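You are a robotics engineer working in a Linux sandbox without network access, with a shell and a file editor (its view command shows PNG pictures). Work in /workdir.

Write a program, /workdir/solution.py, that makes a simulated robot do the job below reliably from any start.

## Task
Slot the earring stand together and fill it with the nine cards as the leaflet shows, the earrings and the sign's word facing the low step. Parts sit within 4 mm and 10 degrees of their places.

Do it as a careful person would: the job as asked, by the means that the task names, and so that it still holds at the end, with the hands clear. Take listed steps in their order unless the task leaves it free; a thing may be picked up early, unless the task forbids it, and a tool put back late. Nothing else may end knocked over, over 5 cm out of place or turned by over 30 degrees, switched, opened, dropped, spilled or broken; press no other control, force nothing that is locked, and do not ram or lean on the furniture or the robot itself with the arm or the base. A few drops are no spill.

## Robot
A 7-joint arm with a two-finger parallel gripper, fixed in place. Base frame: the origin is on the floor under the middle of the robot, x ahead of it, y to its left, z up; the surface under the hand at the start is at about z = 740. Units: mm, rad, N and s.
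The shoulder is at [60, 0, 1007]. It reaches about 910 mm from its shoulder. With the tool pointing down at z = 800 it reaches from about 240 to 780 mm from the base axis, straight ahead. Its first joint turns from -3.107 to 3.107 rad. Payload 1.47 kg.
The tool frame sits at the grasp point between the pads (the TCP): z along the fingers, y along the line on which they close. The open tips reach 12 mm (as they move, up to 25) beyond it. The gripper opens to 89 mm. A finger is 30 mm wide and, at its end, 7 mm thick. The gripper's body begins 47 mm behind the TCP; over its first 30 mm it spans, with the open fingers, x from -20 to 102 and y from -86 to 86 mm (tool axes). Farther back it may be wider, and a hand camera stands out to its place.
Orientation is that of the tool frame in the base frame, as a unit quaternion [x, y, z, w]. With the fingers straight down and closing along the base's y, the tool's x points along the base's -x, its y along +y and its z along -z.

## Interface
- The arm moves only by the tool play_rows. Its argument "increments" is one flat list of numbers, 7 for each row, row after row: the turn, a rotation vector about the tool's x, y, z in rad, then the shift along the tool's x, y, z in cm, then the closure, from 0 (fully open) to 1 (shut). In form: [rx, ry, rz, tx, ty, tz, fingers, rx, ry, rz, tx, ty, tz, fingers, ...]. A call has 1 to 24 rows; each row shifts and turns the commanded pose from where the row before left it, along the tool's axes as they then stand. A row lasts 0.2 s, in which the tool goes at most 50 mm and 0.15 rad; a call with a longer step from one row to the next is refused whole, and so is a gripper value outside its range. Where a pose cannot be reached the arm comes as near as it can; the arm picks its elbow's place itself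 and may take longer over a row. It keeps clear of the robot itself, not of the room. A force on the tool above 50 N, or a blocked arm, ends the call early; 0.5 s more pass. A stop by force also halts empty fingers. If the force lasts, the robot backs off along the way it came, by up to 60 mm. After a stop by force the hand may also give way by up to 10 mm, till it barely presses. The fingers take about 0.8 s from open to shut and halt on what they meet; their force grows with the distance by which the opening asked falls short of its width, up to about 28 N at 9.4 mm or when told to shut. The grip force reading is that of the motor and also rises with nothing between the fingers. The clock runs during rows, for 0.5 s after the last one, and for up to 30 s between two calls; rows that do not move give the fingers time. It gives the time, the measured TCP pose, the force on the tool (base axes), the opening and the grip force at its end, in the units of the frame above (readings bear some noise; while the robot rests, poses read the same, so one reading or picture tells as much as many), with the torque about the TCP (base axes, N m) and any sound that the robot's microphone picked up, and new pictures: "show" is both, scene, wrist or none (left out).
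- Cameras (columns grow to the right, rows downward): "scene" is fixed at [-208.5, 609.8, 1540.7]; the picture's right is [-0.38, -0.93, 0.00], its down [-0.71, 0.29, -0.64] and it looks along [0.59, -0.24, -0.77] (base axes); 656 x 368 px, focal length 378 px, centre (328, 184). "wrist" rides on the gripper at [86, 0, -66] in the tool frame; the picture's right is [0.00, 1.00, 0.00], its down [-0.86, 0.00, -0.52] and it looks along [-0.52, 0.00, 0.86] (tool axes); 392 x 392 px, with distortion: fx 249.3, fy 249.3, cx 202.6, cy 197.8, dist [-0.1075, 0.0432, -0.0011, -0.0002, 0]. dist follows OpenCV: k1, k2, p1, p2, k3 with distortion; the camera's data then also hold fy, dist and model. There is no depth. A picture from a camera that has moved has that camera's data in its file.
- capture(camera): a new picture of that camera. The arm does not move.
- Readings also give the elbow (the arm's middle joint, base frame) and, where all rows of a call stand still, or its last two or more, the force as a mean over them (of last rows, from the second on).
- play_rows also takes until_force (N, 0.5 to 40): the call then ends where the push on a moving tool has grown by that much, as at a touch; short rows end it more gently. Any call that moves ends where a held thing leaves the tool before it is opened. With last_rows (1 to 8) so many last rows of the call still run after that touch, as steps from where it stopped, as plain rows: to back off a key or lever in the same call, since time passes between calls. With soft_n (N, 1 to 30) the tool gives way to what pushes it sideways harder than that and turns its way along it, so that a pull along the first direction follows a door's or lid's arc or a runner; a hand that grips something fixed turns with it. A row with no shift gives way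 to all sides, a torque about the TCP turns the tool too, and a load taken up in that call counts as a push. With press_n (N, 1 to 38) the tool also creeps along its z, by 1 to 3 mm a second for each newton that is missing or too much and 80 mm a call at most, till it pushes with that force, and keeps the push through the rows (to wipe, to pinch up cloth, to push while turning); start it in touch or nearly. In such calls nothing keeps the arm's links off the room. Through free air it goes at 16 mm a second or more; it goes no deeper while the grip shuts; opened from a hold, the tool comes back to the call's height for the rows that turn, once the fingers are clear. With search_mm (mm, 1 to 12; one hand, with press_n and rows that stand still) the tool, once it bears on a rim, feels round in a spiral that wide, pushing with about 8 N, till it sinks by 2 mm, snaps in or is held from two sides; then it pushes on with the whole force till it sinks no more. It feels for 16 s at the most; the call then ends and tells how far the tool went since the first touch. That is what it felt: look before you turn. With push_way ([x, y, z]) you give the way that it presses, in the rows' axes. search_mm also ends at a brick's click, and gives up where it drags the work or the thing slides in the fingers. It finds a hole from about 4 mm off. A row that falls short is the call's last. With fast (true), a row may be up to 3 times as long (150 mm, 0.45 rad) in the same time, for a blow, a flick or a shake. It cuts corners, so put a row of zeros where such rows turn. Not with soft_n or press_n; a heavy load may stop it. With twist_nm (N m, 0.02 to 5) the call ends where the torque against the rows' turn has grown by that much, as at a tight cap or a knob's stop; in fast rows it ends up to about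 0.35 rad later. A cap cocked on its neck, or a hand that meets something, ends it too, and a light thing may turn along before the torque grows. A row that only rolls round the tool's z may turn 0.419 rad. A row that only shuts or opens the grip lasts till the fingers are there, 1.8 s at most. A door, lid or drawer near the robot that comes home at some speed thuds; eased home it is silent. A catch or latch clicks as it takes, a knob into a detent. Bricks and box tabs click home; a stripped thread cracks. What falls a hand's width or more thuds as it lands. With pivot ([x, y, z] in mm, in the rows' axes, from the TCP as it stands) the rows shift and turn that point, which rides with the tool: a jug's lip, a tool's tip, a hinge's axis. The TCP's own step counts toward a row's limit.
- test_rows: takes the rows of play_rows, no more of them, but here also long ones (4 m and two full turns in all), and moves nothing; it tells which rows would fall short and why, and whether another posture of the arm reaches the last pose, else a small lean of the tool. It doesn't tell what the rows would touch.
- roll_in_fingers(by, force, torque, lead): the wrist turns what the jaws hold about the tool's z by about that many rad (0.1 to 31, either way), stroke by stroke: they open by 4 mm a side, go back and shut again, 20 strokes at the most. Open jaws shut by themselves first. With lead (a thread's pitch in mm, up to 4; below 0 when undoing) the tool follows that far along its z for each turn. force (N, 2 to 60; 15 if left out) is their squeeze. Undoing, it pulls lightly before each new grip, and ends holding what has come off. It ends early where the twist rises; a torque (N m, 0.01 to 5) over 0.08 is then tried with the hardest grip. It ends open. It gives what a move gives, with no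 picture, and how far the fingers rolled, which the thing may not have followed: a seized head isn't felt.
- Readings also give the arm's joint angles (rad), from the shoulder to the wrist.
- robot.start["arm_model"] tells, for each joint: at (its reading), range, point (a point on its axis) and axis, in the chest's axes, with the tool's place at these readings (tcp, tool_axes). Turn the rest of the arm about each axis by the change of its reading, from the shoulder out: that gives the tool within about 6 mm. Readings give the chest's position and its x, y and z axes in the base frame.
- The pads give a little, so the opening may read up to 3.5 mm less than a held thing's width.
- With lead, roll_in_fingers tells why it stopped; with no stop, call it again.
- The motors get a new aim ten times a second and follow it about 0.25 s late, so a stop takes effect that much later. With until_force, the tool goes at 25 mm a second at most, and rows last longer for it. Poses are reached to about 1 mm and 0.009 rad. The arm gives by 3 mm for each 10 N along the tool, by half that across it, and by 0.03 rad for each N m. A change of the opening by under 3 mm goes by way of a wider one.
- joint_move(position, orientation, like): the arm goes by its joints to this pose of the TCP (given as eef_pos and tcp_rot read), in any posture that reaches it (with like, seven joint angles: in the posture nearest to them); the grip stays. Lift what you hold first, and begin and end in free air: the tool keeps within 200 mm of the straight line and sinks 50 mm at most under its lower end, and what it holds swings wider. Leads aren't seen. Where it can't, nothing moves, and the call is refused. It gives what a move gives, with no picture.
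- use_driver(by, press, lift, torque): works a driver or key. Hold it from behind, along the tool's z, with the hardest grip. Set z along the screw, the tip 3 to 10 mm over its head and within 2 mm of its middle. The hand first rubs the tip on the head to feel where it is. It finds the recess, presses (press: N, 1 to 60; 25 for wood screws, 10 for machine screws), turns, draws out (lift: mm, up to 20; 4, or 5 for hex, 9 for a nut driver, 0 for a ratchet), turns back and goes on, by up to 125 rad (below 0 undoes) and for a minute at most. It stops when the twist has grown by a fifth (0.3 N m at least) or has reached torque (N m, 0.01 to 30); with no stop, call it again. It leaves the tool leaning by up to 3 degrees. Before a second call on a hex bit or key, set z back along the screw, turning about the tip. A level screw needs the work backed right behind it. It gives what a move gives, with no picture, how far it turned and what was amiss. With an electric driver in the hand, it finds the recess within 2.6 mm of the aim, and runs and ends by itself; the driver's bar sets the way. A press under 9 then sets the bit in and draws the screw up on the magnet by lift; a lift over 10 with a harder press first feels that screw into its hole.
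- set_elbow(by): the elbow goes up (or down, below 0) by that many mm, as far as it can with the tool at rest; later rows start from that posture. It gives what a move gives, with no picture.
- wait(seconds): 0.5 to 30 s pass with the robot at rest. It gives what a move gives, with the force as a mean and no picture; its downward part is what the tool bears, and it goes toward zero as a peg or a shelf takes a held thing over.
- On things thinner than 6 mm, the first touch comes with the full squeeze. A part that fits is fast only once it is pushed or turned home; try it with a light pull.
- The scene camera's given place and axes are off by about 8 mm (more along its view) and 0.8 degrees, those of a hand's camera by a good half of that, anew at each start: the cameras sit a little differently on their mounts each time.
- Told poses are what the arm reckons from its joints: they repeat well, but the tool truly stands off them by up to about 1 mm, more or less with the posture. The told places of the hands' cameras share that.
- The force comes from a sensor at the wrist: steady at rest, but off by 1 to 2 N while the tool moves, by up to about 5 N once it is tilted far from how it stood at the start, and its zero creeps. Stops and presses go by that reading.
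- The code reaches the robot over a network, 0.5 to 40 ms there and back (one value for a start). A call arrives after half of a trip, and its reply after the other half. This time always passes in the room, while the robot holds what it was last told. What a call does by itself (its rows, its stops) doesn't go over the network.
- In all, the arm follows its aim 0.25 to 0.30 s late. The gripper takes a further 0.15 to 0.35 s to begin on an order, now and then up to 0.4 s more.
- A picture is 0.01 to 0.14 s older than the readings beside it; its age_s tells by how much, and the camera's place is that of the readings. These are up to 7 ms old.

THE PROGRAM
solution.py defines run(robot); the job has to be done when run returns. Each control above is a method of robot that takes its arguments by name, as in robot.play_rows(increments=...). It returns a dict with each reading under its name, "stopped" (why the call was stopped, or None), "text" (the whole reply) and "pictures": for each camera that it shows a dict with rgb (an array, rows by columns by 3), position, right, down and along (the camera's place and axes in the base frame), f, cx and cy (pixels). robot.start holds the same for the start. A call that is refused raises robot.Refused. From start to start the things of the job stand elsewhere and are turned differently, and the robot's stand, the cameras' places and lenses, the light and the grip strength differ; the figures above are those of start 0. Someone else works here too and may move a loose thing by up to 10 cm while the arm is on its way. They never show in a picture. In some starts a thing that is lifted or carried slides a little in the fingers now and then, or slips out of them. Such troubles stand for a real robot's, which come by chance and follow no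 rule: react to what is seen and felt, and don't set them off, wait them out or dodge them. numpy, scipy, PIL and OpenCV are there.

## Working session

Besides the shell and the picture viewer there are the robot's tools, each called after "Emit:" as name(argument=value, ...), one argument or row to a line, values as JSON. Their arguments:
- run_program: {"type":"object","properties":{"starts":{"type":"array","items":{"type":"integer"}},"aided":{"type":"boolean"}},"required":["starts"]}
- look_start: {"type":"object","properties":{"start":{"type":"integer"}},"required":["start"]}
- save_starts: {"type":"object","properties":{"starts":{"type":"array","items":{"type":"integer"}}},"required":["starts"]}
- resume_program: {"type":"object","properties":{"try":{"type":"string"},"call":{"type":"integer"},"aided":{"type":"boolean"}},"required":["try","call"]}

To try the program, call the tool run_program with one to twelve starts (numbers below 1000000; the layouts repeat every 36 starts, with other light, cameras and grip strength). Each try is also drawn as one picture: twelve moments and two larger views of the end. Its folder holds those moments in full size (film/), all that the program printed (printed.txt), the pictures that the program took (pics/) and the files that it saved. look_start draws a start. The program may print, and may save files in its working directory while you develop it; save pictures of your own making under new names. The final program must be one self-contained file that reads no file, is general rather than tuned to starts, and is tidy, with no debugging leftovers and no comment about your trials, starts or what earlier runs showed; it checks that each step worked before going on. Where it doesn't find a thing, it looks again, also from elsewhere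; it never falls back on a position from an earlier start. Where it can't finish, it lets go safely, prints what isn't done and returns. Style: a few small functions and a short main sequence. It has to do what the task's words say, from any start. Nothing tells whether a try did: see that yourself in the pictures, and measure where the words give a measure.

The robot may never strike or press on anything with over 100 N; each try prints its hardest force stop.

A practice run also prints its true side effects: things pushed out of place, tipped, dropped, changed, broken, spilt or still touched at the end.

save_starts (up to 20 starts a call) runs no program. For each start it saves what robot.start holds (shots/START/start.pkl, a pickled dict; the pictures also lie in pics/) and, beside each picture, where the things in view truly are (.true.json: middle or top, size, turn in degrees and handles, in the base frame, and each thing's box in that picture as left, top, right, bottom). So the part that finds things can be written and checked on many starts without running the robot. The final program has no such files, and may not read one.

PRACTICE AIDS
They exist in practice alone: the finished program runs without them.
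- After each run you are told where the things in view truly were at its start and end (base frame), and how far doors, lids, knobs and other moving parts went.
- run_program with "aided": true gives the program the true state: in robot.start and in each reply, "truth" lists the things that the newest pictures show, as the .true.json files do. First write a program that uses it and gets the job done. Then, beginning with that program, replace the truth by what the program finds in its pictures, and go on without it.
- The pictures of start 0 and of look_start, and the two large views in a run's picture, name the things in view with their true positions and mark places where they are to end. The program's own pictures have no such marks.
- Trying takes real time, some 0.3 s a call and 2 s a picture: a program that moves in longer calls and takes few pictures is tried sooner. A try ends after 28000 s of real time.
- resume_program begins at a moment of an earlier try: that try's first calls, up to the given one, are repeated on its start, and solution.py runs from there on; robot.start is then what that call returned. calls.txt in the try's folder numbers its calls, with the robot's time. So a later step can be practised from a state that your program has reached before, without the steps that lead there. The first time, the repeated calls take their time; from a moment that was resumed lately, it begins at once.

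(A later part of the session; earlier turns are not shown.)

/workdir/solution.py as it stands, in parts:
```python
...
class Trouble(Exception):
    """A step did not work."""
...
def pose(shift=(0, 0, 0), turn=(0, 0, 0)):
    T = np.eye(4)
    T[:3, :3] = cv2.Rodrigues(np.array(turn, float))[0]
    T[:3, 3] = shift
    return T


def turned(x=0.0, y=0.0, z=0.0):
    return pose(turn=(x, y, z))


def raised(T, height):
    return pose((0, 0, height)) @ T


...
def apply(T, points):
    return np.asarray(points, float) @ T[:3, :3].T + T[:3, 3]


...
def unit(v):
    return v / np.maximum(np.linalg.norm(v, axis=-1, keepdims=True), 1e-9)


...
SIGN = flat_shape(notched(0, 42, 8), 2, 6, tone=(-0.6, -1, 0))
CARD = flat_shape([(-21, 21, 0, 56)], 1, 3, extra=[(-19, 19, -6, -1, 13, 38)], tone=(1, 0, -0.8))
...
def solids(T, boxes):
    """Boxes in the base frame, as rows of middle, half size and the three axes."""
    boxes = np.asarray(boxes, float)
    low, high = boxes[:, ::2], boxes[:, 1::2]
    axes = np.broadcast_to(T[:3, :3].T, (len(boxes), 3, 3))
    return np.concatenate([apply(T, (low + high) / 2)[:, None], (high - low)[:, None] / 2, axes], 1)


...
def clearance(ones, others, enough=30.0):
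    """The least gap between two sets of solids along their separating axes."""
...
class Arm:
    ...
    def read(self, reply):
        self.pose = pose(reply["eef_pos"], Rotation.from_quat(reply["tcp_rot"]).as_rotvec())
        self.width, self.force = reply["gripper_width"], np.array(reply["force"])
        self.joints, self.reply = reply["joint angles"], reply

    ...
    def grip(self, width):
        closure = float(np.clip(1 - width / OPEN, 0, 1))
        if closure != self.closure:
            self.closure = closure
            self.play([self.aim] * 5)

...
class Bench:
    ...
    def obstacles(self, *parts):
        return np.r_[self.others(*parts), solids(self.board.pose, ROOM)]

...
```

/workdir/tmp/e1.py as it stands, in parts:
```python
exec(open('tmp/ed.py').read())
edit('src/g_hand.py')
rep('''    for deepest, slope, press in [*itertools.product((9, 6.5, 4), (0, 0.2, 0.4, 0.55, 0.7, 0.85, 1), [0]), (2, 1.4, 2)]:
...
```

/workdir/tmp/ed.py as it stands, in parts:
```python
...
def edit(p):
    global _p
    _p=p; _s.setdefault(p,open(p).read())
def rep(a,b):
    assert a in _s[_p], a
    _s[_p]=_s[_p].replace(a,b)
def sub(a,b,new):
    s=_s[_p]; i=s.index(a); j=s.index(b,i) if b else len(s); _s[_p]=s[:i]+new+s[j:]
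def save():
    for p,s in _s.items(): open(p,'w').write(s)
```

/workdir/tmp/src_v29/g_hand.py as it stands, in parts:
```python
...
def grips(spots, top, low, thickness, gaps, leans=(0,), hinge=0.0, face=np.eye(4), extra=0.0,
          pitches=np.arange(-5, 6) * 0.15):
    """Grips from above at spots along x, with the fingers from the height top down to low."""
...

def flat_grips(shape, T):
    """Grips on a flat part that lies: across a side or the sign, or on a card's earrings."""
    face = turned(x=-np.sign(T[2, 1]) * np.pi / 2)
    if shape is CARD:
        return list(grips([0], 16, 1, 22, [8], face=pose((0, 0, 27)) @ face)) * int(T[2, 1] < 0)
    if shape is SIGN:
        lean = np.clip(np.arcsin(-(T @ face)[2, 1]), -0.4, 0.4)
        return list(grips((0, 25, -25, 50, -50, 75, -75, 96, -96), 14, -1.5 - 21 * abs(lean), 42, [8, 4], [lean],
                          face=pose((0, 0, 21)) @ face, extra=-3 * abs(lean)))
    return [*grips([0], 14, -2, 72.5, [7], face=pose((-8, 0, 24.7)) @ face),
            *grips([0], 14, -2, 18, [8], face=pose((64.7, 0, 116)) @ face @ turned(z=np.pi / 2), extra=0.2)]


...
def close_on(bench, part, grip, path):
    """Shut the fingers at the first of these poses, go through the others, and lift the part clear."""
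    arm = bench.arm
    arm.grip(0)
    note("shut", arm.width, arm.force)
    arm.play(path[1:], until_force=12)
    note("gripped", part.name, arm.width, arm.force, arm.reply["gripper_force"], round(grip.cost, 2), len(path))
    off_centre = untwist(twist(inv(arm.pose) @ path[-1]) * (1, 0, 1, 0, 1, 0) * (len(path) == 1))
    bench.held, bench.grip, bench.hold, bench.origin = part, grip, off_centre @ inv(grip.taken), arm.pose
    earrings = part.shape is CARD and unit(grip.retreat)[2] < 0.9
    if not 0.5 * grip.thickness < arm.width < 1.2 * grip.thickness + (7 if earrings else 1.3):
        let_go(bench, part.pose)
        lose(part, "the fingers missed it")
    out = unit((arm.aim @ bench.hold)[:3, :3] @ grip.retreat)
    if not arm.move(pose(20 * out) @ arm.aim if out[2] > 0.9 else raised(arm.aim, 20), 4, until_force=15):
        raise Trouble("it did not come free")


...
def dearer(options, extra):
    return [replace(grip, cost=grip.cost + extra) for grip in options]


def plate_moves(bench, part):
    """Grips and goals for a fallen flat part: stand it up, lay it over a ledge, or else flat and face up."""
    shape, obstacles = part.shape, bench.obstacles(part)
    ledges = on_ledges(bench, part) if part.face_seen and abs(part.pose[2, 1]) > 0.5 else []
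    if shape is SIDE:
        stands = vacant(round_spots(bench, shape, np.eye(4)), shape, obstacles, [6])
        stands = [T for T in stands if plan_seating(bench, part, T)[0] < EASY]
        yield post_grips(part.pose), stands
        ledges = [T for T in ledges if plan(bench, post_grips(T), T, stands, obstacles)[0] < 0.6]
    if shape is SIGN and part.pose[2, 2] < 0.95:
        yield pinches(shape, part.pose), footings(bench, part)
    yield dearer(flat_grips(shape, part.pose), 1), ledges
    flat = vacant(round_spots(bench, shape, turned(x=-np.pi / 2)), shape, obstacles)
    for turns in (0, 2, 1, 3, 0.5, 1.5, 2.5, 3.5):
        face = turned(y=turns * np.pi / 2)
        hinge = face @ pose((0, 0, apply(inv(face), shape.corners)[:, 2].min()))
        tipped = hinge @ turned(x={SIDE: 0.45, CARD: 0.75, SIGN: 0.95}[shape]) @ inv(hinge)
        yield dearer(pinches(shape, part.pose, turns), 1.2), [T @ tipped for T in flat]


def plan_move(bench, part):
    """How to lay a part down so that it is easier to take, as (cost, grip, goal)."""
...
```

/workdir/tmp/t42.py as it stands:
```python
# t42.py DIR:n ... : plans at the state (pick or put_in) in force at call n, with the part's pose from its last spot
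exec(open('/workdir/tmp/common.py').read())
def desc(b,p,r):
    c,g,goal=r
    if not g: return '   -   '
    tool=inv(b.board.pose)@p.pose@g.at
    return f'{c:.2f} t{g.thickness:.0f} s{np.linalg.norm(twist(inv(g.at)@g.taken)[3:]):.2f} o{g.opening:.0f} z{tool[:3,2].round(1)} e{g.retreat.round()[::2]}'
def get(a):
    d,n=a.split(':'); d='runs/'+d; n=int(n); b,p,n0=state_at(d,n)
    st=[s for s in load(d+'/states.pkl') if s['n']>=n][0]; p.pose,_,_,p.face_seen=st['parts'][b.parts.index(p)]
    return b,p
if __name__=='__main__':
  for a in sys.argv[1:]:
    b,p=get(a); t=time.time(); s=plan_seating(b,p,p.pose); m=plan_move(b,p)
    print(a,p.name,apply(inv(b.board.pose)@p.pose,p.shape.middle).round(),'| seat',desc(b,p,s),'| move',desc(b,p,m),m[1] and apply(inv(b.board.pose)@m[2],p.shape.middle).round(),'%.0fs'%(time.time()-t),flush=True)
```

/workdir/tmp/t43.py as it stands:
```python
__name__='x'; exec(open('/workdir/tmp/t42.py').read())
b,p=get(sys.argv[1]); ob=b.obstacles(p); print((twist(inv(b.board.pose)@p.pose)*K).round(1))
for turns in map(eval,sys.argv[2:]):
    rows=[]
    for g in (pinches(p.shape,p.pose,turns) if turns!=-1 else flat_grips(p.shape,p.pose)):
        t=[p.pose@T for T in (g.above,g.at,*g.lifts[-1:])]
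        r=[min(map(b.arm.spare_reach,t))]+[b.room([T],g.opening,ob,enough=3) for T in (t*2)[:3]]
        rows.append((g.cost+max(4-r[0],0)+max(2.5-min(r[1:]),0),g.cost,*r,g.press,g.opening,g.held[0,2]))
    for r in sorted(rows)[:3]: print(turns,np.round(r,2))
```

```bash
cd /workdir && cat src/b_vision.py src/c_search.py
```

```text
# ---------------------------------------------------------------- seeing

FAR = 2000.0


def blur_of(rgb):
    """How many pixels wide the picture's strongest edges are."""
    grey = rgb.mean(2)
    fine, coarse = (np.hypot(cv2.Sobel(g, -1, 1, 0), cv2.Sobel(g, -1, 0, 1))
                    for g in (grey, cv2.GaussianBlur(grey, (0, 0), 1.5)))
    strong = coarse >= np.percentile(coarse, 99.3)
    return 1.5 / np.sqrt(max(np.median(fine[strong] / (coarse[strong] + 1e-6)) ** 2 - 1, 0.8))


class View:
    """One picture with its camera; mount corrects the camera's told place."""

    def __init__(self, picture, mount=np.eye(4), tool=None, width=0.0):
        axes = np.stack([picture[k] for k in ("right", "down", "along")], 1)
        self.told = pose(picture["position"], Rotation.from_matrix(axes).as_rotvec())
        self.pose = self.told @ mount
        self.focal = np.array([picture["f"], picture.get("fy", picture["f"])])
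        self.centre = np.array([picture["cx"], picture["cy"]]) - 0.5
        self.dist = np.array(picture.get("dist", np.zeros(5)), float)
        self.rgb = picture["rgb"].astype(np.float32)
        self.tool = tool
        self.fingers = solids_of([]) if tool is None else solids(tool, finger_boxes(width, 1.5))
        r, g, b = np.moveaxis(np.log(self.rgb + 40), 2, 0)
        colour = cv2.GaussianBlur(np.dstack([r - g, g - b]), (0, 0), 0.6)
        gain = max(float(blur_of(self.rgb)) / 0.9, 1) ** 1.3
        self.tones = np.dstack([gain * (r + g + b) / 3, 2.2 * colour])

    def pixels(self, local):
        """Pixels of points that are given in the camera's frame."""
        x, y = np.moveaxis(np.clip(local[..., :2] / np.maximum(local[..., 2:], 1), -3, 3), -1, 0)
        k1, k2, p1, p2, k3 = self.dist
        r2 = x * x + y * y
        scale = 1 + r2 * (k1 + r2 * (k2 + r2 * k3))
        bent = np.stack([x * scale + 2 * p1 * x * y + p2 * (r2 + 2 * x * x),
                         y * scale + 2 * p2 * x * y + p1 * (r2 + 2 * y * y)], -1)
        return bent * self.focal + self.centre

    def project(self, points):
        return self.pixels(apply(inv(self.pose), points))

    def inside(self, uv, margin=3):
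        return ((uv > margin) & (uv < np.array(self.rgb.shape[1::-1]) - 1 - margin)).all(-1)

    def sees(self, points, blocks):
        seen = self.inside(self.project(points))
        seen[seen] = ~hidden(points[seen], self.pose[:3, 3], np.r_[blocks, self.fingers])
        return seen

    def depths(self, blocks):
        """How far ahead the nearest solid is at each pixel, up to FAR."""
        size = self.rgb.shape[1::-1]
        uv = np.dstack(np.meshgrid(*(np.arange(0.5, n, 2) for n in size)))
        rays = cv2.undistortPoints((uv.reshape(-1, 1, 2) - self.centre) / self.focal, np.eye(3), self.dist)[:, 0]
        enter, leave = crossings(apply(self.pose, FAR * np.c_[rays, np.ones(len(rays))]), self.pose[:3, 3], blocks)
        depth = FAR * np.where(leave > enter, enter, 1).min(0, initial=1)
        return cv2.resize(depth.reshape(uv.shape[:2]).astype(np.float32), size, interpolation=cv2.INTER_NEAREST)


def sample(image, uv, method=cv2.INTER_LINEAR):
    return cv2.remap(image, uv.astype(np.float32), None, method, borderMode=cv2.BORDER_REPLICATE)


class Trace:
    """The visible edge samples of a shape in a view, and the contrast found across each."""

    STEP = 0.5

    def __init__(self, view, shape, T, blocks, reach):
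        edges = shape.edges
        points = apply(T, edges[:, 0])
        sight = unit(view.pose[:3, 3] - points) @ T[:3, :3]
        facing = np.einsum("nkj,nj->nk", edges[:, 2:], sight)
        keep = (facing.max(1) > 0.02) & (np.abs(np.sum(edges[:, 1] * sight, 1)) < 0.99)
        keep[keep] = view.sees(points[keep], np.r_[blocks, solids(T, shape.boxes)])
        self.view, self.local, self.points = view, edges[keep, 0], points[keep]
        rim = facing[keep].min(1) < 0.02
        self.weight = np.where(rim, 1.0, 0.4)
        self.uv = view.project(self.points)
        self.along = unit(view.project(self.points + 0.2 * edges[keep, 1] @ T[:3, :3].T) - self.uv)
        self.normal = self.along[:, ::-1] * [1, -1]
        outward = view.project(self.points + 0.2 * edges[keep, 2:].sum(1) @ T[:3, :3].T) - self.uv
        self.rise = np.outer(-np.sign(np.sum(outward * self.normal, 1)) * rim, shape.tone)
        self.offsets = np.arange(-reach, reach + 0.1, self.STEP)
        self.contrast = self.profiles() if keep.any() else np.zeros((0, len(self.offsets)))

    def profiles(self):
        across = np.r_[self.offsets[0] - self.STEP, self.offsets, self.offsets[-1] + self.STEP]
        line = self.uv[:, None] + across[:, None] * self.normal[:, None]
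        tones = sum(sample(self.view.tones, line + s * self.along[:, None], cv2.INTER_CUBIC)
                    for s in (-0.9, 0, 0.9)) / 3
        change = tones[:, 2:] - tones[:, :-2]
        likely = np.clip(1 + 2 * np.einsum("nkj,nj->nk", unit(change), self.rise), 0.1, 1)
        return np.linalg.norm(change, axis=2) * likely

    def jacobian(self, frame):
        """How many pixels each sample moves across its edge for a small twist of the frame."""
        axes = frame[:3, :3].T
        moves = [*axes, *(np.cross(axis, self.points - frame[:3, 3]) for axis in axes)]
        return np.stack([np.sum((self.view.project(self.points + 1e-4 * m) - self.uv) * self.normal, 1)
                         for m in moves], 1) * 1e4

    def peaks(self, width):
        """Offset and trust of the likeliest edge near each sample."""
        c = self.contrast
        is_peak = (c[:, 1:-1] >= c[:, :-2]) & (c[:, 1:-1] > c[:, 2:])
        merit = is_peak * np.sqrt(c[:, 1:-1]) * np.exp(-0.5 * (self.offsets[1:-1] / width) ** 2)
        rows, k = np.arange(len(c)), merit.argmax(1) + 1
        left, top, right = c[rows, k - 1], c[rows, k], c[rows, k + 1]
        fine = np.clip(0.5 * (left - right) / np.minimum(left - 2 * top + right, -1e-6), -0.5, 0.5)
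        return self.offsets[k] + fine * self.STEP, strength(top) * is_peak[rows, k - 1]


def strength(contrast):
    return contrast ** 2 / (contrast ** 2 + 0.09 ** 2)


def best_shift(traces, frame, sigma, sharpness):
    """Random search for the twist that lays most samples on edges."""
    J = np.concatenate([t.jacobian(frame) for t in traces]) * sigma / Trace.STEP
    weight = np.concatenate([t.weight for t in traces])
    contrast = np.concatenate([t.contrast for t in traces]).astype(np.float32)
    table = contrast / (contrast + 0.15)
    if sharpness > 15:
        table = 3 * strength(contrast) * (contrast >= cv2.dilate(contrast, np.ones((1, 3))))
    rows, size = np.arange(len(table))[:, None], table.shape[1]
    random = np.random.default_rng(sharpness)
    tries = random.normal(size=(2000, 6)) * np.linspace(0, 1.4, 2000)[:, None]
    for blur in np.geomspace(np.clip(size / sharpness, 1.5, 7), 1.3, 6):
        smooth = cv2.GaussianBlur(table, (0, 1), blur)
        index = np.clip(np.rint(J @ tries.T + size // 2), 0, size - 1).astype(int)
        merit = weight @ smooth[rows, index] / weight.sum() - 0.003 * np.sum(tries ** 2, 1)
        best = tries[np.argsort(-merit)[:30]]
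        step = np.linalg.cholesky(inv(J.T @ J / len(J) / (0.7 * blur) ** 2 + 5 * np.eye(6)))
        tries = np.r_[best, np.repeat(best, 20, 0) + random.normal(size=(600, 6)) @ step.T]
    return best[0] * sigma


def polish(shape, T, guess, views, blocks, sigma, joint):
    """Draw the samples onto the nearest edges. Gives the pose, its score and its way from the guess."""
    for width in (2.0, 1.5, 1.3):
        traces = [Trace(v, shape, T, blocks, 4) for v in views]
        J = np.concatenate([t.jacobian(T @ joint) for t in traces])
        offset, trust = np.concatenate([t.peaks(width) for t in traces], 1)
        weight = np.concatenate([t.weight for t in traces])
        drift, step = twist(inv(guess @ joint) @ T @ joint), np.zeros(6)
        for _ in range(5):
            w = weight * trust / (1 + ((offset - J @ step) / (0.45 * width)) ** 2)
            step = np.linalg.solve(J.T * w @ J + np.diag(sigma ** -2), J.T @ (w * offset) - drift / sigma ** 2)
        T = T @ joint @ untwist(step) @ inv(joint)
    on_edge = trust * np.exp(-0.5 * ((offset - J @ step) / 0.8) ** 2)
    return T, weight @ on_edge / (weight.sum() + 2), np.sum(((drift + step) / sigma) ** 2)


def fit(shape, guess, views, blocks, sigma, pivot=(0, 0, 0)):
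    """Refine a pose that is known to within sigma (a twist about the part's point pivot).

    Gives the pose and the share of its visible outline that lies on edges.
    """
    sigma, joint = np.array(sigma, float), pose(pivot)
    traces = [Trace(v, shape, guess, blocks, 1) for v in views]
    views = [t.view for t in traces if len(t.uv) > 5]
    if not views:
        return guess, 0.0
    sway = np.concatenate([np.linalg.norm(t.jacobian(guess @ joint) * sigma, axis=1) for t in traces])
    reach = int(np.clip(2.5 * np.percentile(sway, 95) + 3, 4, 60))
    traces = [Trace(v, shape, guess, blocks, reach) for v in views]
    starts = [guess @ joint @ untwist(best_shift(traces, guess @ joint, sigma, sharpness)) @ inv(joint)
              for sharpness in (14, 20, 30)]
    return max((polish(shape, T, guess, views, blocks, sigma, joint) for T in starts),
               key=lambda result: result[1] - 0.002 * result[2])[:2]


def best_fit(shape, guesses, *options):
    return max((fit(shape, guess, *options) for guess in guesses), key=lambda result: result[1])


def calibrate(sightings, parts):
    """The camera's mount and the level poses of the parts that best explain the sightings."""
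    traces = [(parts.index(part), Trace(view, part.shape, T, blocks, 4)) for part, view, T, blocks in sightings]
    found = [trace.peaks(1.3) for _, trace in traces]
    scale = np.array([8] * 3 + [0.012] * 3 + [30, 30, 3, 0.1] * len(parts))

    def unpack(x):
        x = x * scale
        return untwist(x), [p.pose @ pose(v[:3], (0, 0, v[3])) for p, v in zip(parts, x[6:].reshape(-1, 4))]

    def errors(x):
        (mount, poses), rows = unpack(x), [x]
        for (k, trace), (offset, trust) in zip(traces, found):
            uv = trace.view.pixels(apply(inv(trace.view.told @ mount) @ poses[k], trace.local))
            rows.append((np.sum((uv - trace.uv) * trace.normal, 1) - offset) * trust * trace.weight)
        return np.concatenate(rows)

    rough = least_squares(errors, np.zeros(len(scale)), loss="soft_l1").x
    return unpack(least_squares(errors, rough, loss="cauchy", f_scale=0.6).x)


def grid(frame, extent, cell):
    x, y = np.meshgrid(np.arange(*extent[:2], cell), np.arange(*extent[2:], cell))
    return apply(frame, np.dstack([x, y, 0 * x]))


def ground_map(views, frame, extent, cell, measure, blocks):
    """The mean of measure(view) over a grid in the frame's x-y plane; NaN where nothing sees it."""
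    points = grid(frame, extent, cell)
    total = count = 0
    for view in views:
        seen = np.array([view.sees(row, blocks) for row in points])
        total, count = total + seen * sample(measure(view), view.project(points)), count + seen
    return np.where(count > 0, total / np.maximum(count, 1), np.nan).astype(np.float32)


def best_places(values, extent, cell, pattern, radius, headings, count):
    """Poses in the map's plane at which pattern(x, y) matches the map best, best first."""
    x, y = np.meshgrid(*[np.arange(-(radius // cell), radius // cell + 1) * cell] * 2)
    best, heading = np.full(values.shape, -np.inf, np.float32), np.zeros(values.shape)
    for angle in headings:
        c, s = np.cos(angle), np.sin(angle)
        kernel = pattern(c * x + s * y, c * y - s * x).astype(np.float32)
        merit = cv2.filter2D(np.nan_to_num(values), -1, kernel / np.abs(kernel).sum(),
                             borderType=cv2.BORDER_CONSTANT)
        heading[merit > best] = angle
        best = np.maximum(best, merit)
    rows, cols = np.nonzero(best >= cv2.dilate(best, np.ones((9, 9))))
    order = np.argsort(-best[rows, cols])[:count]
    return [pose((extent[0] + cell * j, extent[2] + cell * i, 0), (0, 0, heading[i, j]))
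            for i, j in zip(rows[order], cols[order])]


def board_guesses(views, height):
    """Likely poses of the board: a blue mat with wood round it and the base in its middle."""
    def blueness(view):
        return np.clip(np.log((view.rgb[..., 2] + 10) / (view.rgb[..., 0] + 10)) + 0.2, -0.25, 0.35)

    def pattern(x, y):
        mat = (abs(x) < 354) & (abs(y + 25) < 149)
        near = (abs(x) < 420) & (y > -215) & (y < 160)
        base = (abs(x) < 110) & (abs(y) < 80)
        cluttered = (abs(x) > 145) & (abs(x) < 345) & ((y < -25) | (abs(x - 245) < 60))
        plus, minus = mat & ~base & ~cluttered, near & ~mat | base
        return plus / plus.sum() - minus / minus.sum()

    level, extent = pose((0, 0, height)), (-700, 1300, -1200, 1200)
    values = ground_map(views, level, extent, 8, blueness, solids_of([]))
    places = best_places(values, extent, 8, pattern, 480, np.radians(np.arange(0, 360, 3)), 30)
    return [level @ T for T in places if T[:2, 1] @ T[:2, 3] > 200][:2]


def centring(views):
    """The swing of the camera about the distant work that centres the shut fingers."""
    front = pose((16, 0, 0)) @ turned(z=np.pi / 2) @ turned(x=np.pi / 2)
    light = np.max([sample(v.tones[..., 0], v.project(grid(v.tool @ front, (-20, 20.1, -14, 2), 0.2)))
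                    for v in views], 0)
    offset = 0.2 * np.mean(np.nonzero(light < (light.min() + light.max()) / 2)[1]) - 20
    return pose((0, 0, 270)) @ turned(y=np.clip(offset, -2.5, 2.5) / 182) @ pose((0, 0, -270))


def mat_colour(view, board):
    uv = view.project(apply(board, [(x, y, 0) for x in range(-330, 340, 15) for y in range(-150, 110, 15)]))
    colours = sample(view.rgb, uv[view.inside(uv)][None])[0] + 1
    bluest = np.argsort(colours[:, 0] / colours[:, 2])[:len(colours) // 2]
    return np.median(colours[bluest], 0)


def log_colours(view, mat):
    """The picture's log red, green and blue, balanced so that the mat has its usual colour and glare stays white."""
    gain = (85, 104, 114) / mat
    balanced = np.minimum(cv2.GaussianBlur(view.rgb, (0, 0), 0.8) * gain, 255 * gain.min())
    return np.moveaxis(np.log(balanced + 12), 2, 0)


def ramp(value, low, high):
    return np.clip((value - low) / (high - low), 0, 1)


def walnut(r, g, b):
    return ramp(r - g - 0.6 * (g - b), 0.005, 0.04) * ramp(r - b, 0.03, 0.08)


def patch(length, width):
    """The pattern of a rectangle that stands out from what is round it."""
    def pattern(x, y):
        inner = (abs(x) < length / 2) & (abs(y) < width / 2)
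        ring = (abs(x) < length / 2 + 14) & (abs(y) < width / 2 + 14) & ~inner
        return inner / inner.sum() - 0.7 * ring / ring.sum()
    return pattern


COLOURS = {"red": lambda r, g, b: 1.0 * (r - g > 0.45), "teal": lambda r, g, b: 1.0 * (g - r > 0.35),
           "yellow": lambda r, g, b: 1.0 * (g - b > 0.65)}
EARRINGS = {"disc": lambda x, z: np.hypot(x, z - 29) < 8.5,
            "bar": lambda x, z: (abs(x) < 4.3) & (abs(z - 25.5) < 13.5),
            "drop": lambda x, z: (np.hypot(x, z - 23) < 7) | (z > 23) & (abs(x) < 0.42 * (40 - z))}


def front_map(views, shape, T, extent, measure, blocks, proud):
    """What the pictures show just in front of a flat shape, for each mm of its x and z."""
    front = T @ pose((0, shape.plate[0, 2] - proud, 0), (np.pi / 2, 0, 0))
    facing = [view for view in views if apply(inv(front), view.pose[:3, 3])[2] > 20] or views
    return ground_map(facing, front, extent, 1, measure, np.r_[blocks, solids(T, shape.plate)])


def likeness(name, T, views, mat, blocks):
    """How well the face of the card at T shows the earrings of that name, from 0 to 1."""
    colour, form = name.split()
    shown = front_map(views, CARD, T, (-21, 22, 10, 44),
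                      lambda view: COLOURS[colour](*log_colours(view, mat)), blocks, 3.5)
    x, z = np.meshgrid(np.arange(-21, 22), np.arange(10, 44))
    drawn = EARRINGS[form](abs(x) - 10, z)
    return np.nansum(np.minimum(shown, drawn)) / (np.nansum(np.maximum(shown, drawn)) + 10)


def ink(r, g, b):
    return 1.0 * (cv2.morphologyEx(g, cv2.MORPH_BLACKHAT, np.ones((7, 7))) > 0.06)


WORDS = {CARD: ((-15, 16, 46, 54), ink), SIGN: ((-45, 45, 16, 30), lambda r, g, b: 1.0 * (g - r < 0.12))}


def lettering(shape, T, views, mat, blocks):
    """How plainly the pictures show letters where a card or the sign at T has them; 0 if unseen."""
    extent, colour = WORDS[shape]
    shown = front_map(views, shape, T, extent, lambda view: colour(*log_colours(view, mat)), blocks, 0.2)
    return np.nansum(shown - 0.1) / shown.size


def white(r, g, b):
    plain = ramp(b, 4.7, 4.9) * ramp(abs(r - b + 0.02), 0.16, 0.12)
    earrings = sum(colour(r, g, b) for colour in COLOURS.values()) * (np.maximum(r, g) > 4.7)
    return cv2.medianBlur(np.clip(plain + earrings, 0, 1).astype(np.float32), 5)


def birch(r, g, b):
    return ramp(g - b, 0.06, 0.13) * ramp(r - g - 0.45 * (g - b), 0.08, 0.03)


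def green(r, g, b):
    plain = ramp(g - r, 0.02, 0.1) * ramp(2 * g - r - b, 0.13, 0.19)
    return cv2.morphologyEx(cv2.medianBlur(plain.astype(np.float32), 3), cv2.MORPH_CLOSE, np.ones((7, 7)))


def face_points(shape, count):
    """Points spread over a flat shape, from its middle."""
    low, high = shape.corners.min(0), shape.corners.max(0)
    shares = np.c_[(np.arange(count) + 0.5) / count, np.zeros(count), (np.arange(count) * 0.618 + 0.3) % 1]
    points = (low + shares * (high - low)) * (1, 0, 1)
    within = ((points[:, None] >= shape.boxes[:, ::2]) & (points[:, None] <= shape.boxes[:, 1::2])).all(2)
    return points[within.any(1)] - shape.middle


def coverage(points, middles, turns, sights):
    """How much of the sought colour, less all else, a flat shape covers at each of many poses."""
    axes, total = turns.as_matrix(), 0
    for view, worth, depths in sights:
        local = apply(inv(view.pose), middles[:, None] + points @ axes.transpose(0, 2, 1))
        uv, ahead = view.pixels(local), np.maximum(local[..., 2], 50)
        area = np.abs(np.sum((middles - view.pose[:3, 3]) * axes[..., 1], 1))[:, None] / ahead ** 2
        seen = view.inside(uv) & (ahead < sample(depths, uv, cv2.INTER_NEAREST))
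        total = total + np.mean(sample(worth, uv) * seen * area, 1)
    return total


def likely_points(sights, points):
    """Those of the points (in rows) at which the sights agree best on the sought colour, and how well.

    A sight is a view, the worth of its pixels, and the depths of the known things.
    """
    votes = 0
    for view, worth, depths in sights:
        local = apply(inv(view.pose), points)
        uv = view.pixels(local)
        votes = votes + sample(cv2.blur(worth, (15, 15)), uv) * view.inside(uv) * (local[..., 2] < sample(depths, uv))
    best = points.reshape(-1, 3)[np.argsort(-votes.ravel())[:300]]
    loneliness = np.minimum(np.linalg.norm(best - best[:, None], axis=2), 80).sum(1)
    return best[np.argsort(loneliness)], votes.max()


def cover(shape, sights, starts, random):
    """Breed poses of a flat shape, from these points on, toward the one that covers its colour best."""
    middles, turns = np.resize(starts, (6000, 3)), Rotation.from_quat(random.normal(size=(6000, 4)))
    for step in np.geomspace(10, 0.5, 24):
        merit = coverage(face_points(shape, 90 if step > 3 else 300), middles, turns, sights)
        best = np.resize(np.argsort(-merit)[:int(20 + 10 * step)], 1200)
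        moves = random.normal(size=(2, 1200, 3)) * step * np.linspace(0, 1, 1200)[:, None] ** 0.5
        middles, turns = middles[best] + moves[0], turns[best] * Rotation.from_rotvec(moves[1] / shape.levers)
    return pose(middles[0], turns[0].as_rotvec()) @ pose(-shape.middle)
```

```bash
cd /workdir && python - <<'E'
exec(open('tmp/ed.py').read())
edit('src/g_hand.py')
rep("grips([0], 16, 1, 22, [8], face=pose((0, 0, 27)) @ face)","grips([0], 16, 1, 22, [8, 4.5], face=pose((0, 0, 27)) @ face)")
save()
E
cat > tmp/c2.py <<'E'

def _choose(rng):
    return {['left side', 'right side'][rng.integers(0, 2)]: None, ['low rail', 'middle rail', 'top rail'][rng.integers(0, 3)]: None}
_complete1 = complete
def complete(bench, step):
    if step[0].shape is CARD: raise Trouble('END OF PRACTICE')
    _complete1(bench, step)
E
OMP_NUM_THREADS=1 python tmp/t42.py 040_start142:588; cat src/*.py tmp/dbg.py tmp/slip.py tmp/c2.py > solution.py
```

```text
040_start142:588 teal bar [-202.    1.   -0.] | seat    -    | move 4.14 t22 s0.00 o31 z[ 0. -0. -1.] e[0. 0.] [290.   2.  15.] 6s
```

```bash
cd /workdir && python - <<'E'
exec(open('tmp/ed.py').read())
edit('src/g_hand.py')
sub("def flat_grips(shape, T):","    if shape is SIGN:\n        lean = np.clip",'''EARRING_SPANS = {"disc": (36, 16), "drop": (33, 22), "bar": (28, 26)}


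def earring_grips(card):
    """Grips on the earrings of a card that lies face up. The fingers never open as wide as the card."""
    width, length = EARRING_SPANS[card.name.split()[1]]
    face = pose((0, 0, 38 - length / 2), (np.pi / 2, 0, 0))
    return [*grips([0], 16, 1, length, [7, 4], face=face),
            *grips([0], 16, 1, width, [20.3 - width / 2], face=face @ turned(z=np.pi / 2), extra=width / 40)]


def flat_grips(part):
    """Grips from above on a flat part that lies."""
    shape, T = part.shape, part.pose
    face = turned(x=-np.sign(T[2, 1]) * np.pi / 2)
    if shape is CARD:
        return earring_grips(part) if T[2, 1] < 0 else []
''')
rep("dearer(flat_grips(shape, part.pose), 1)","dearer(flat_grips(part), 1)")
rep("""    earrings = part.shape is CARD and unit(grip.retreat)[2] < 0.9
    if not 0.5 * grip.thickness < arm.width < 1.2 * grip.thickness + (7 if earrings else 1.3):""","""    if not 0.5 * grip.thickness < arm.width < 1.2 * grip.thickness + 1.3:""")
save()
E
sed -i 's/flat_grips(p.shape,p.pose)/flat_grips(p)/' tmp/t43.py
grep -h "gripped.* \(bar\|disc\|drop\) [1-9][0-9]\." runs/03*/notes.txt runs/04*/notes.txt | awk '{print $4,$5}' | sort | uniq -c
grep -h "gripped.* \(bar\|disc\|drop\) [3-9]\." runs/03*/notes.txt runs/04*/notes.txt | cut -c1-70
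cat > tmp/t51.py <<'E'
__name__='x'; exec(open('/workdir/tmp/t42.py').read())
b,p=get('040_start142:588'); rng=np.random.default_rng(int(sys.argv[1])); ob=b.obstacles(p); B=b.board.pose
for i in range(int(sys.argv[2])):
    kind=i%3
    att=[turned(x=-np.pi/2),turned(x=np.pi/2+0.19),turned(x=np.pi/2-0.3)][kind]
    while True:
        x,y=rng.uniform(-345,-110),rng.uniform(-170,115); h=rng.integers(0,2)*np.pi+rng.normal()*0.6
        c=apply(att,CARD.corners); T=B@pose((x,y,-c[:,2].min()),(0,0,h))@pose((0,-c[:,1].mean(),0))@att
        if clearance(solids(raised(T,0.5),CARD.boxes),ob)>0: break
    p.pose=T; p.name='teal '+['bar','disc','drop'][rng.integers(0,3)]; p.face_seen=kind==0
    m=plan_move(b,p)
    print(kind,p.name[5:],round(x),round(y),round(np.degrees(h)),desc(b,p,m),flush=True)
E
OMP_NUM_THREADS=1 nohup python tmp/t51.py 0 90 > tmp/t51.txt 2>&1 &
cat src/*.py tmp/dbg.py tmp/slip.py tmp/c2.py > solution.py
```

```text
      1 bar 21.5
      1 bar 25.9
      3 bar 26.0
      3 bar 26.1
     12 disc 16.3
      1 disc 16.4
     18 disc 16.5
      6 drop 21.6
      1 drop 21.7
      8 drop 22.0
      3 drop 26.0
190 gripped yellow drop 3.5 [2.  0.8 0.3] 19.7 0.04 1
257 gripped teal bar 7.2 [0.6 1.5 0.6] 19.7 0.04 1
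272 gripped teal bar 6.4 [-0.4  0.4  0.3] 19.6 0.04 1
297 gripped teal bar 6.4 [-0.2  0.5  0.3] 20.0 0.04 1
321 gripped teal bar 6.4 [-0.1  0.3  0.6] 19.4 0.04 1
345 gripped teal bar 6.4 [ 0.1  0.5 -0.2] 20.0 0.04 1
375 gripped yellow bar 7.5 [2.  2.5 0.9] 28.2 0.11 1
444 gripped teal drop 6.8 [ 0.2 -0.2  0.3] 28.2 2.0 11
623 gripped teal drop 8.0 [ 0.7  0.  -0.2] 28.0 1.7 11
```

```bash
cd /workdir && python - <<'E'
exec(open('tmp/ed.py').read())
edit('src/g_hand.py')
rep("""    if not 0.5 * grip.thickness < arm.width < 1.2 * grip.thickness + 1.3:""","""    earrings = part.shape is CARD and unit(grip.retreat)[2] < 0.9
    if not 0.5 * grip.thickness < arm.width < 1.2 * grip.thickness + (7 if earrings else 1.3):""")
save()
E
cat src/*.py tmp/dbg.py tmp/slip.py tmp/c2.py > solution.py
```

```text
(no output)
```

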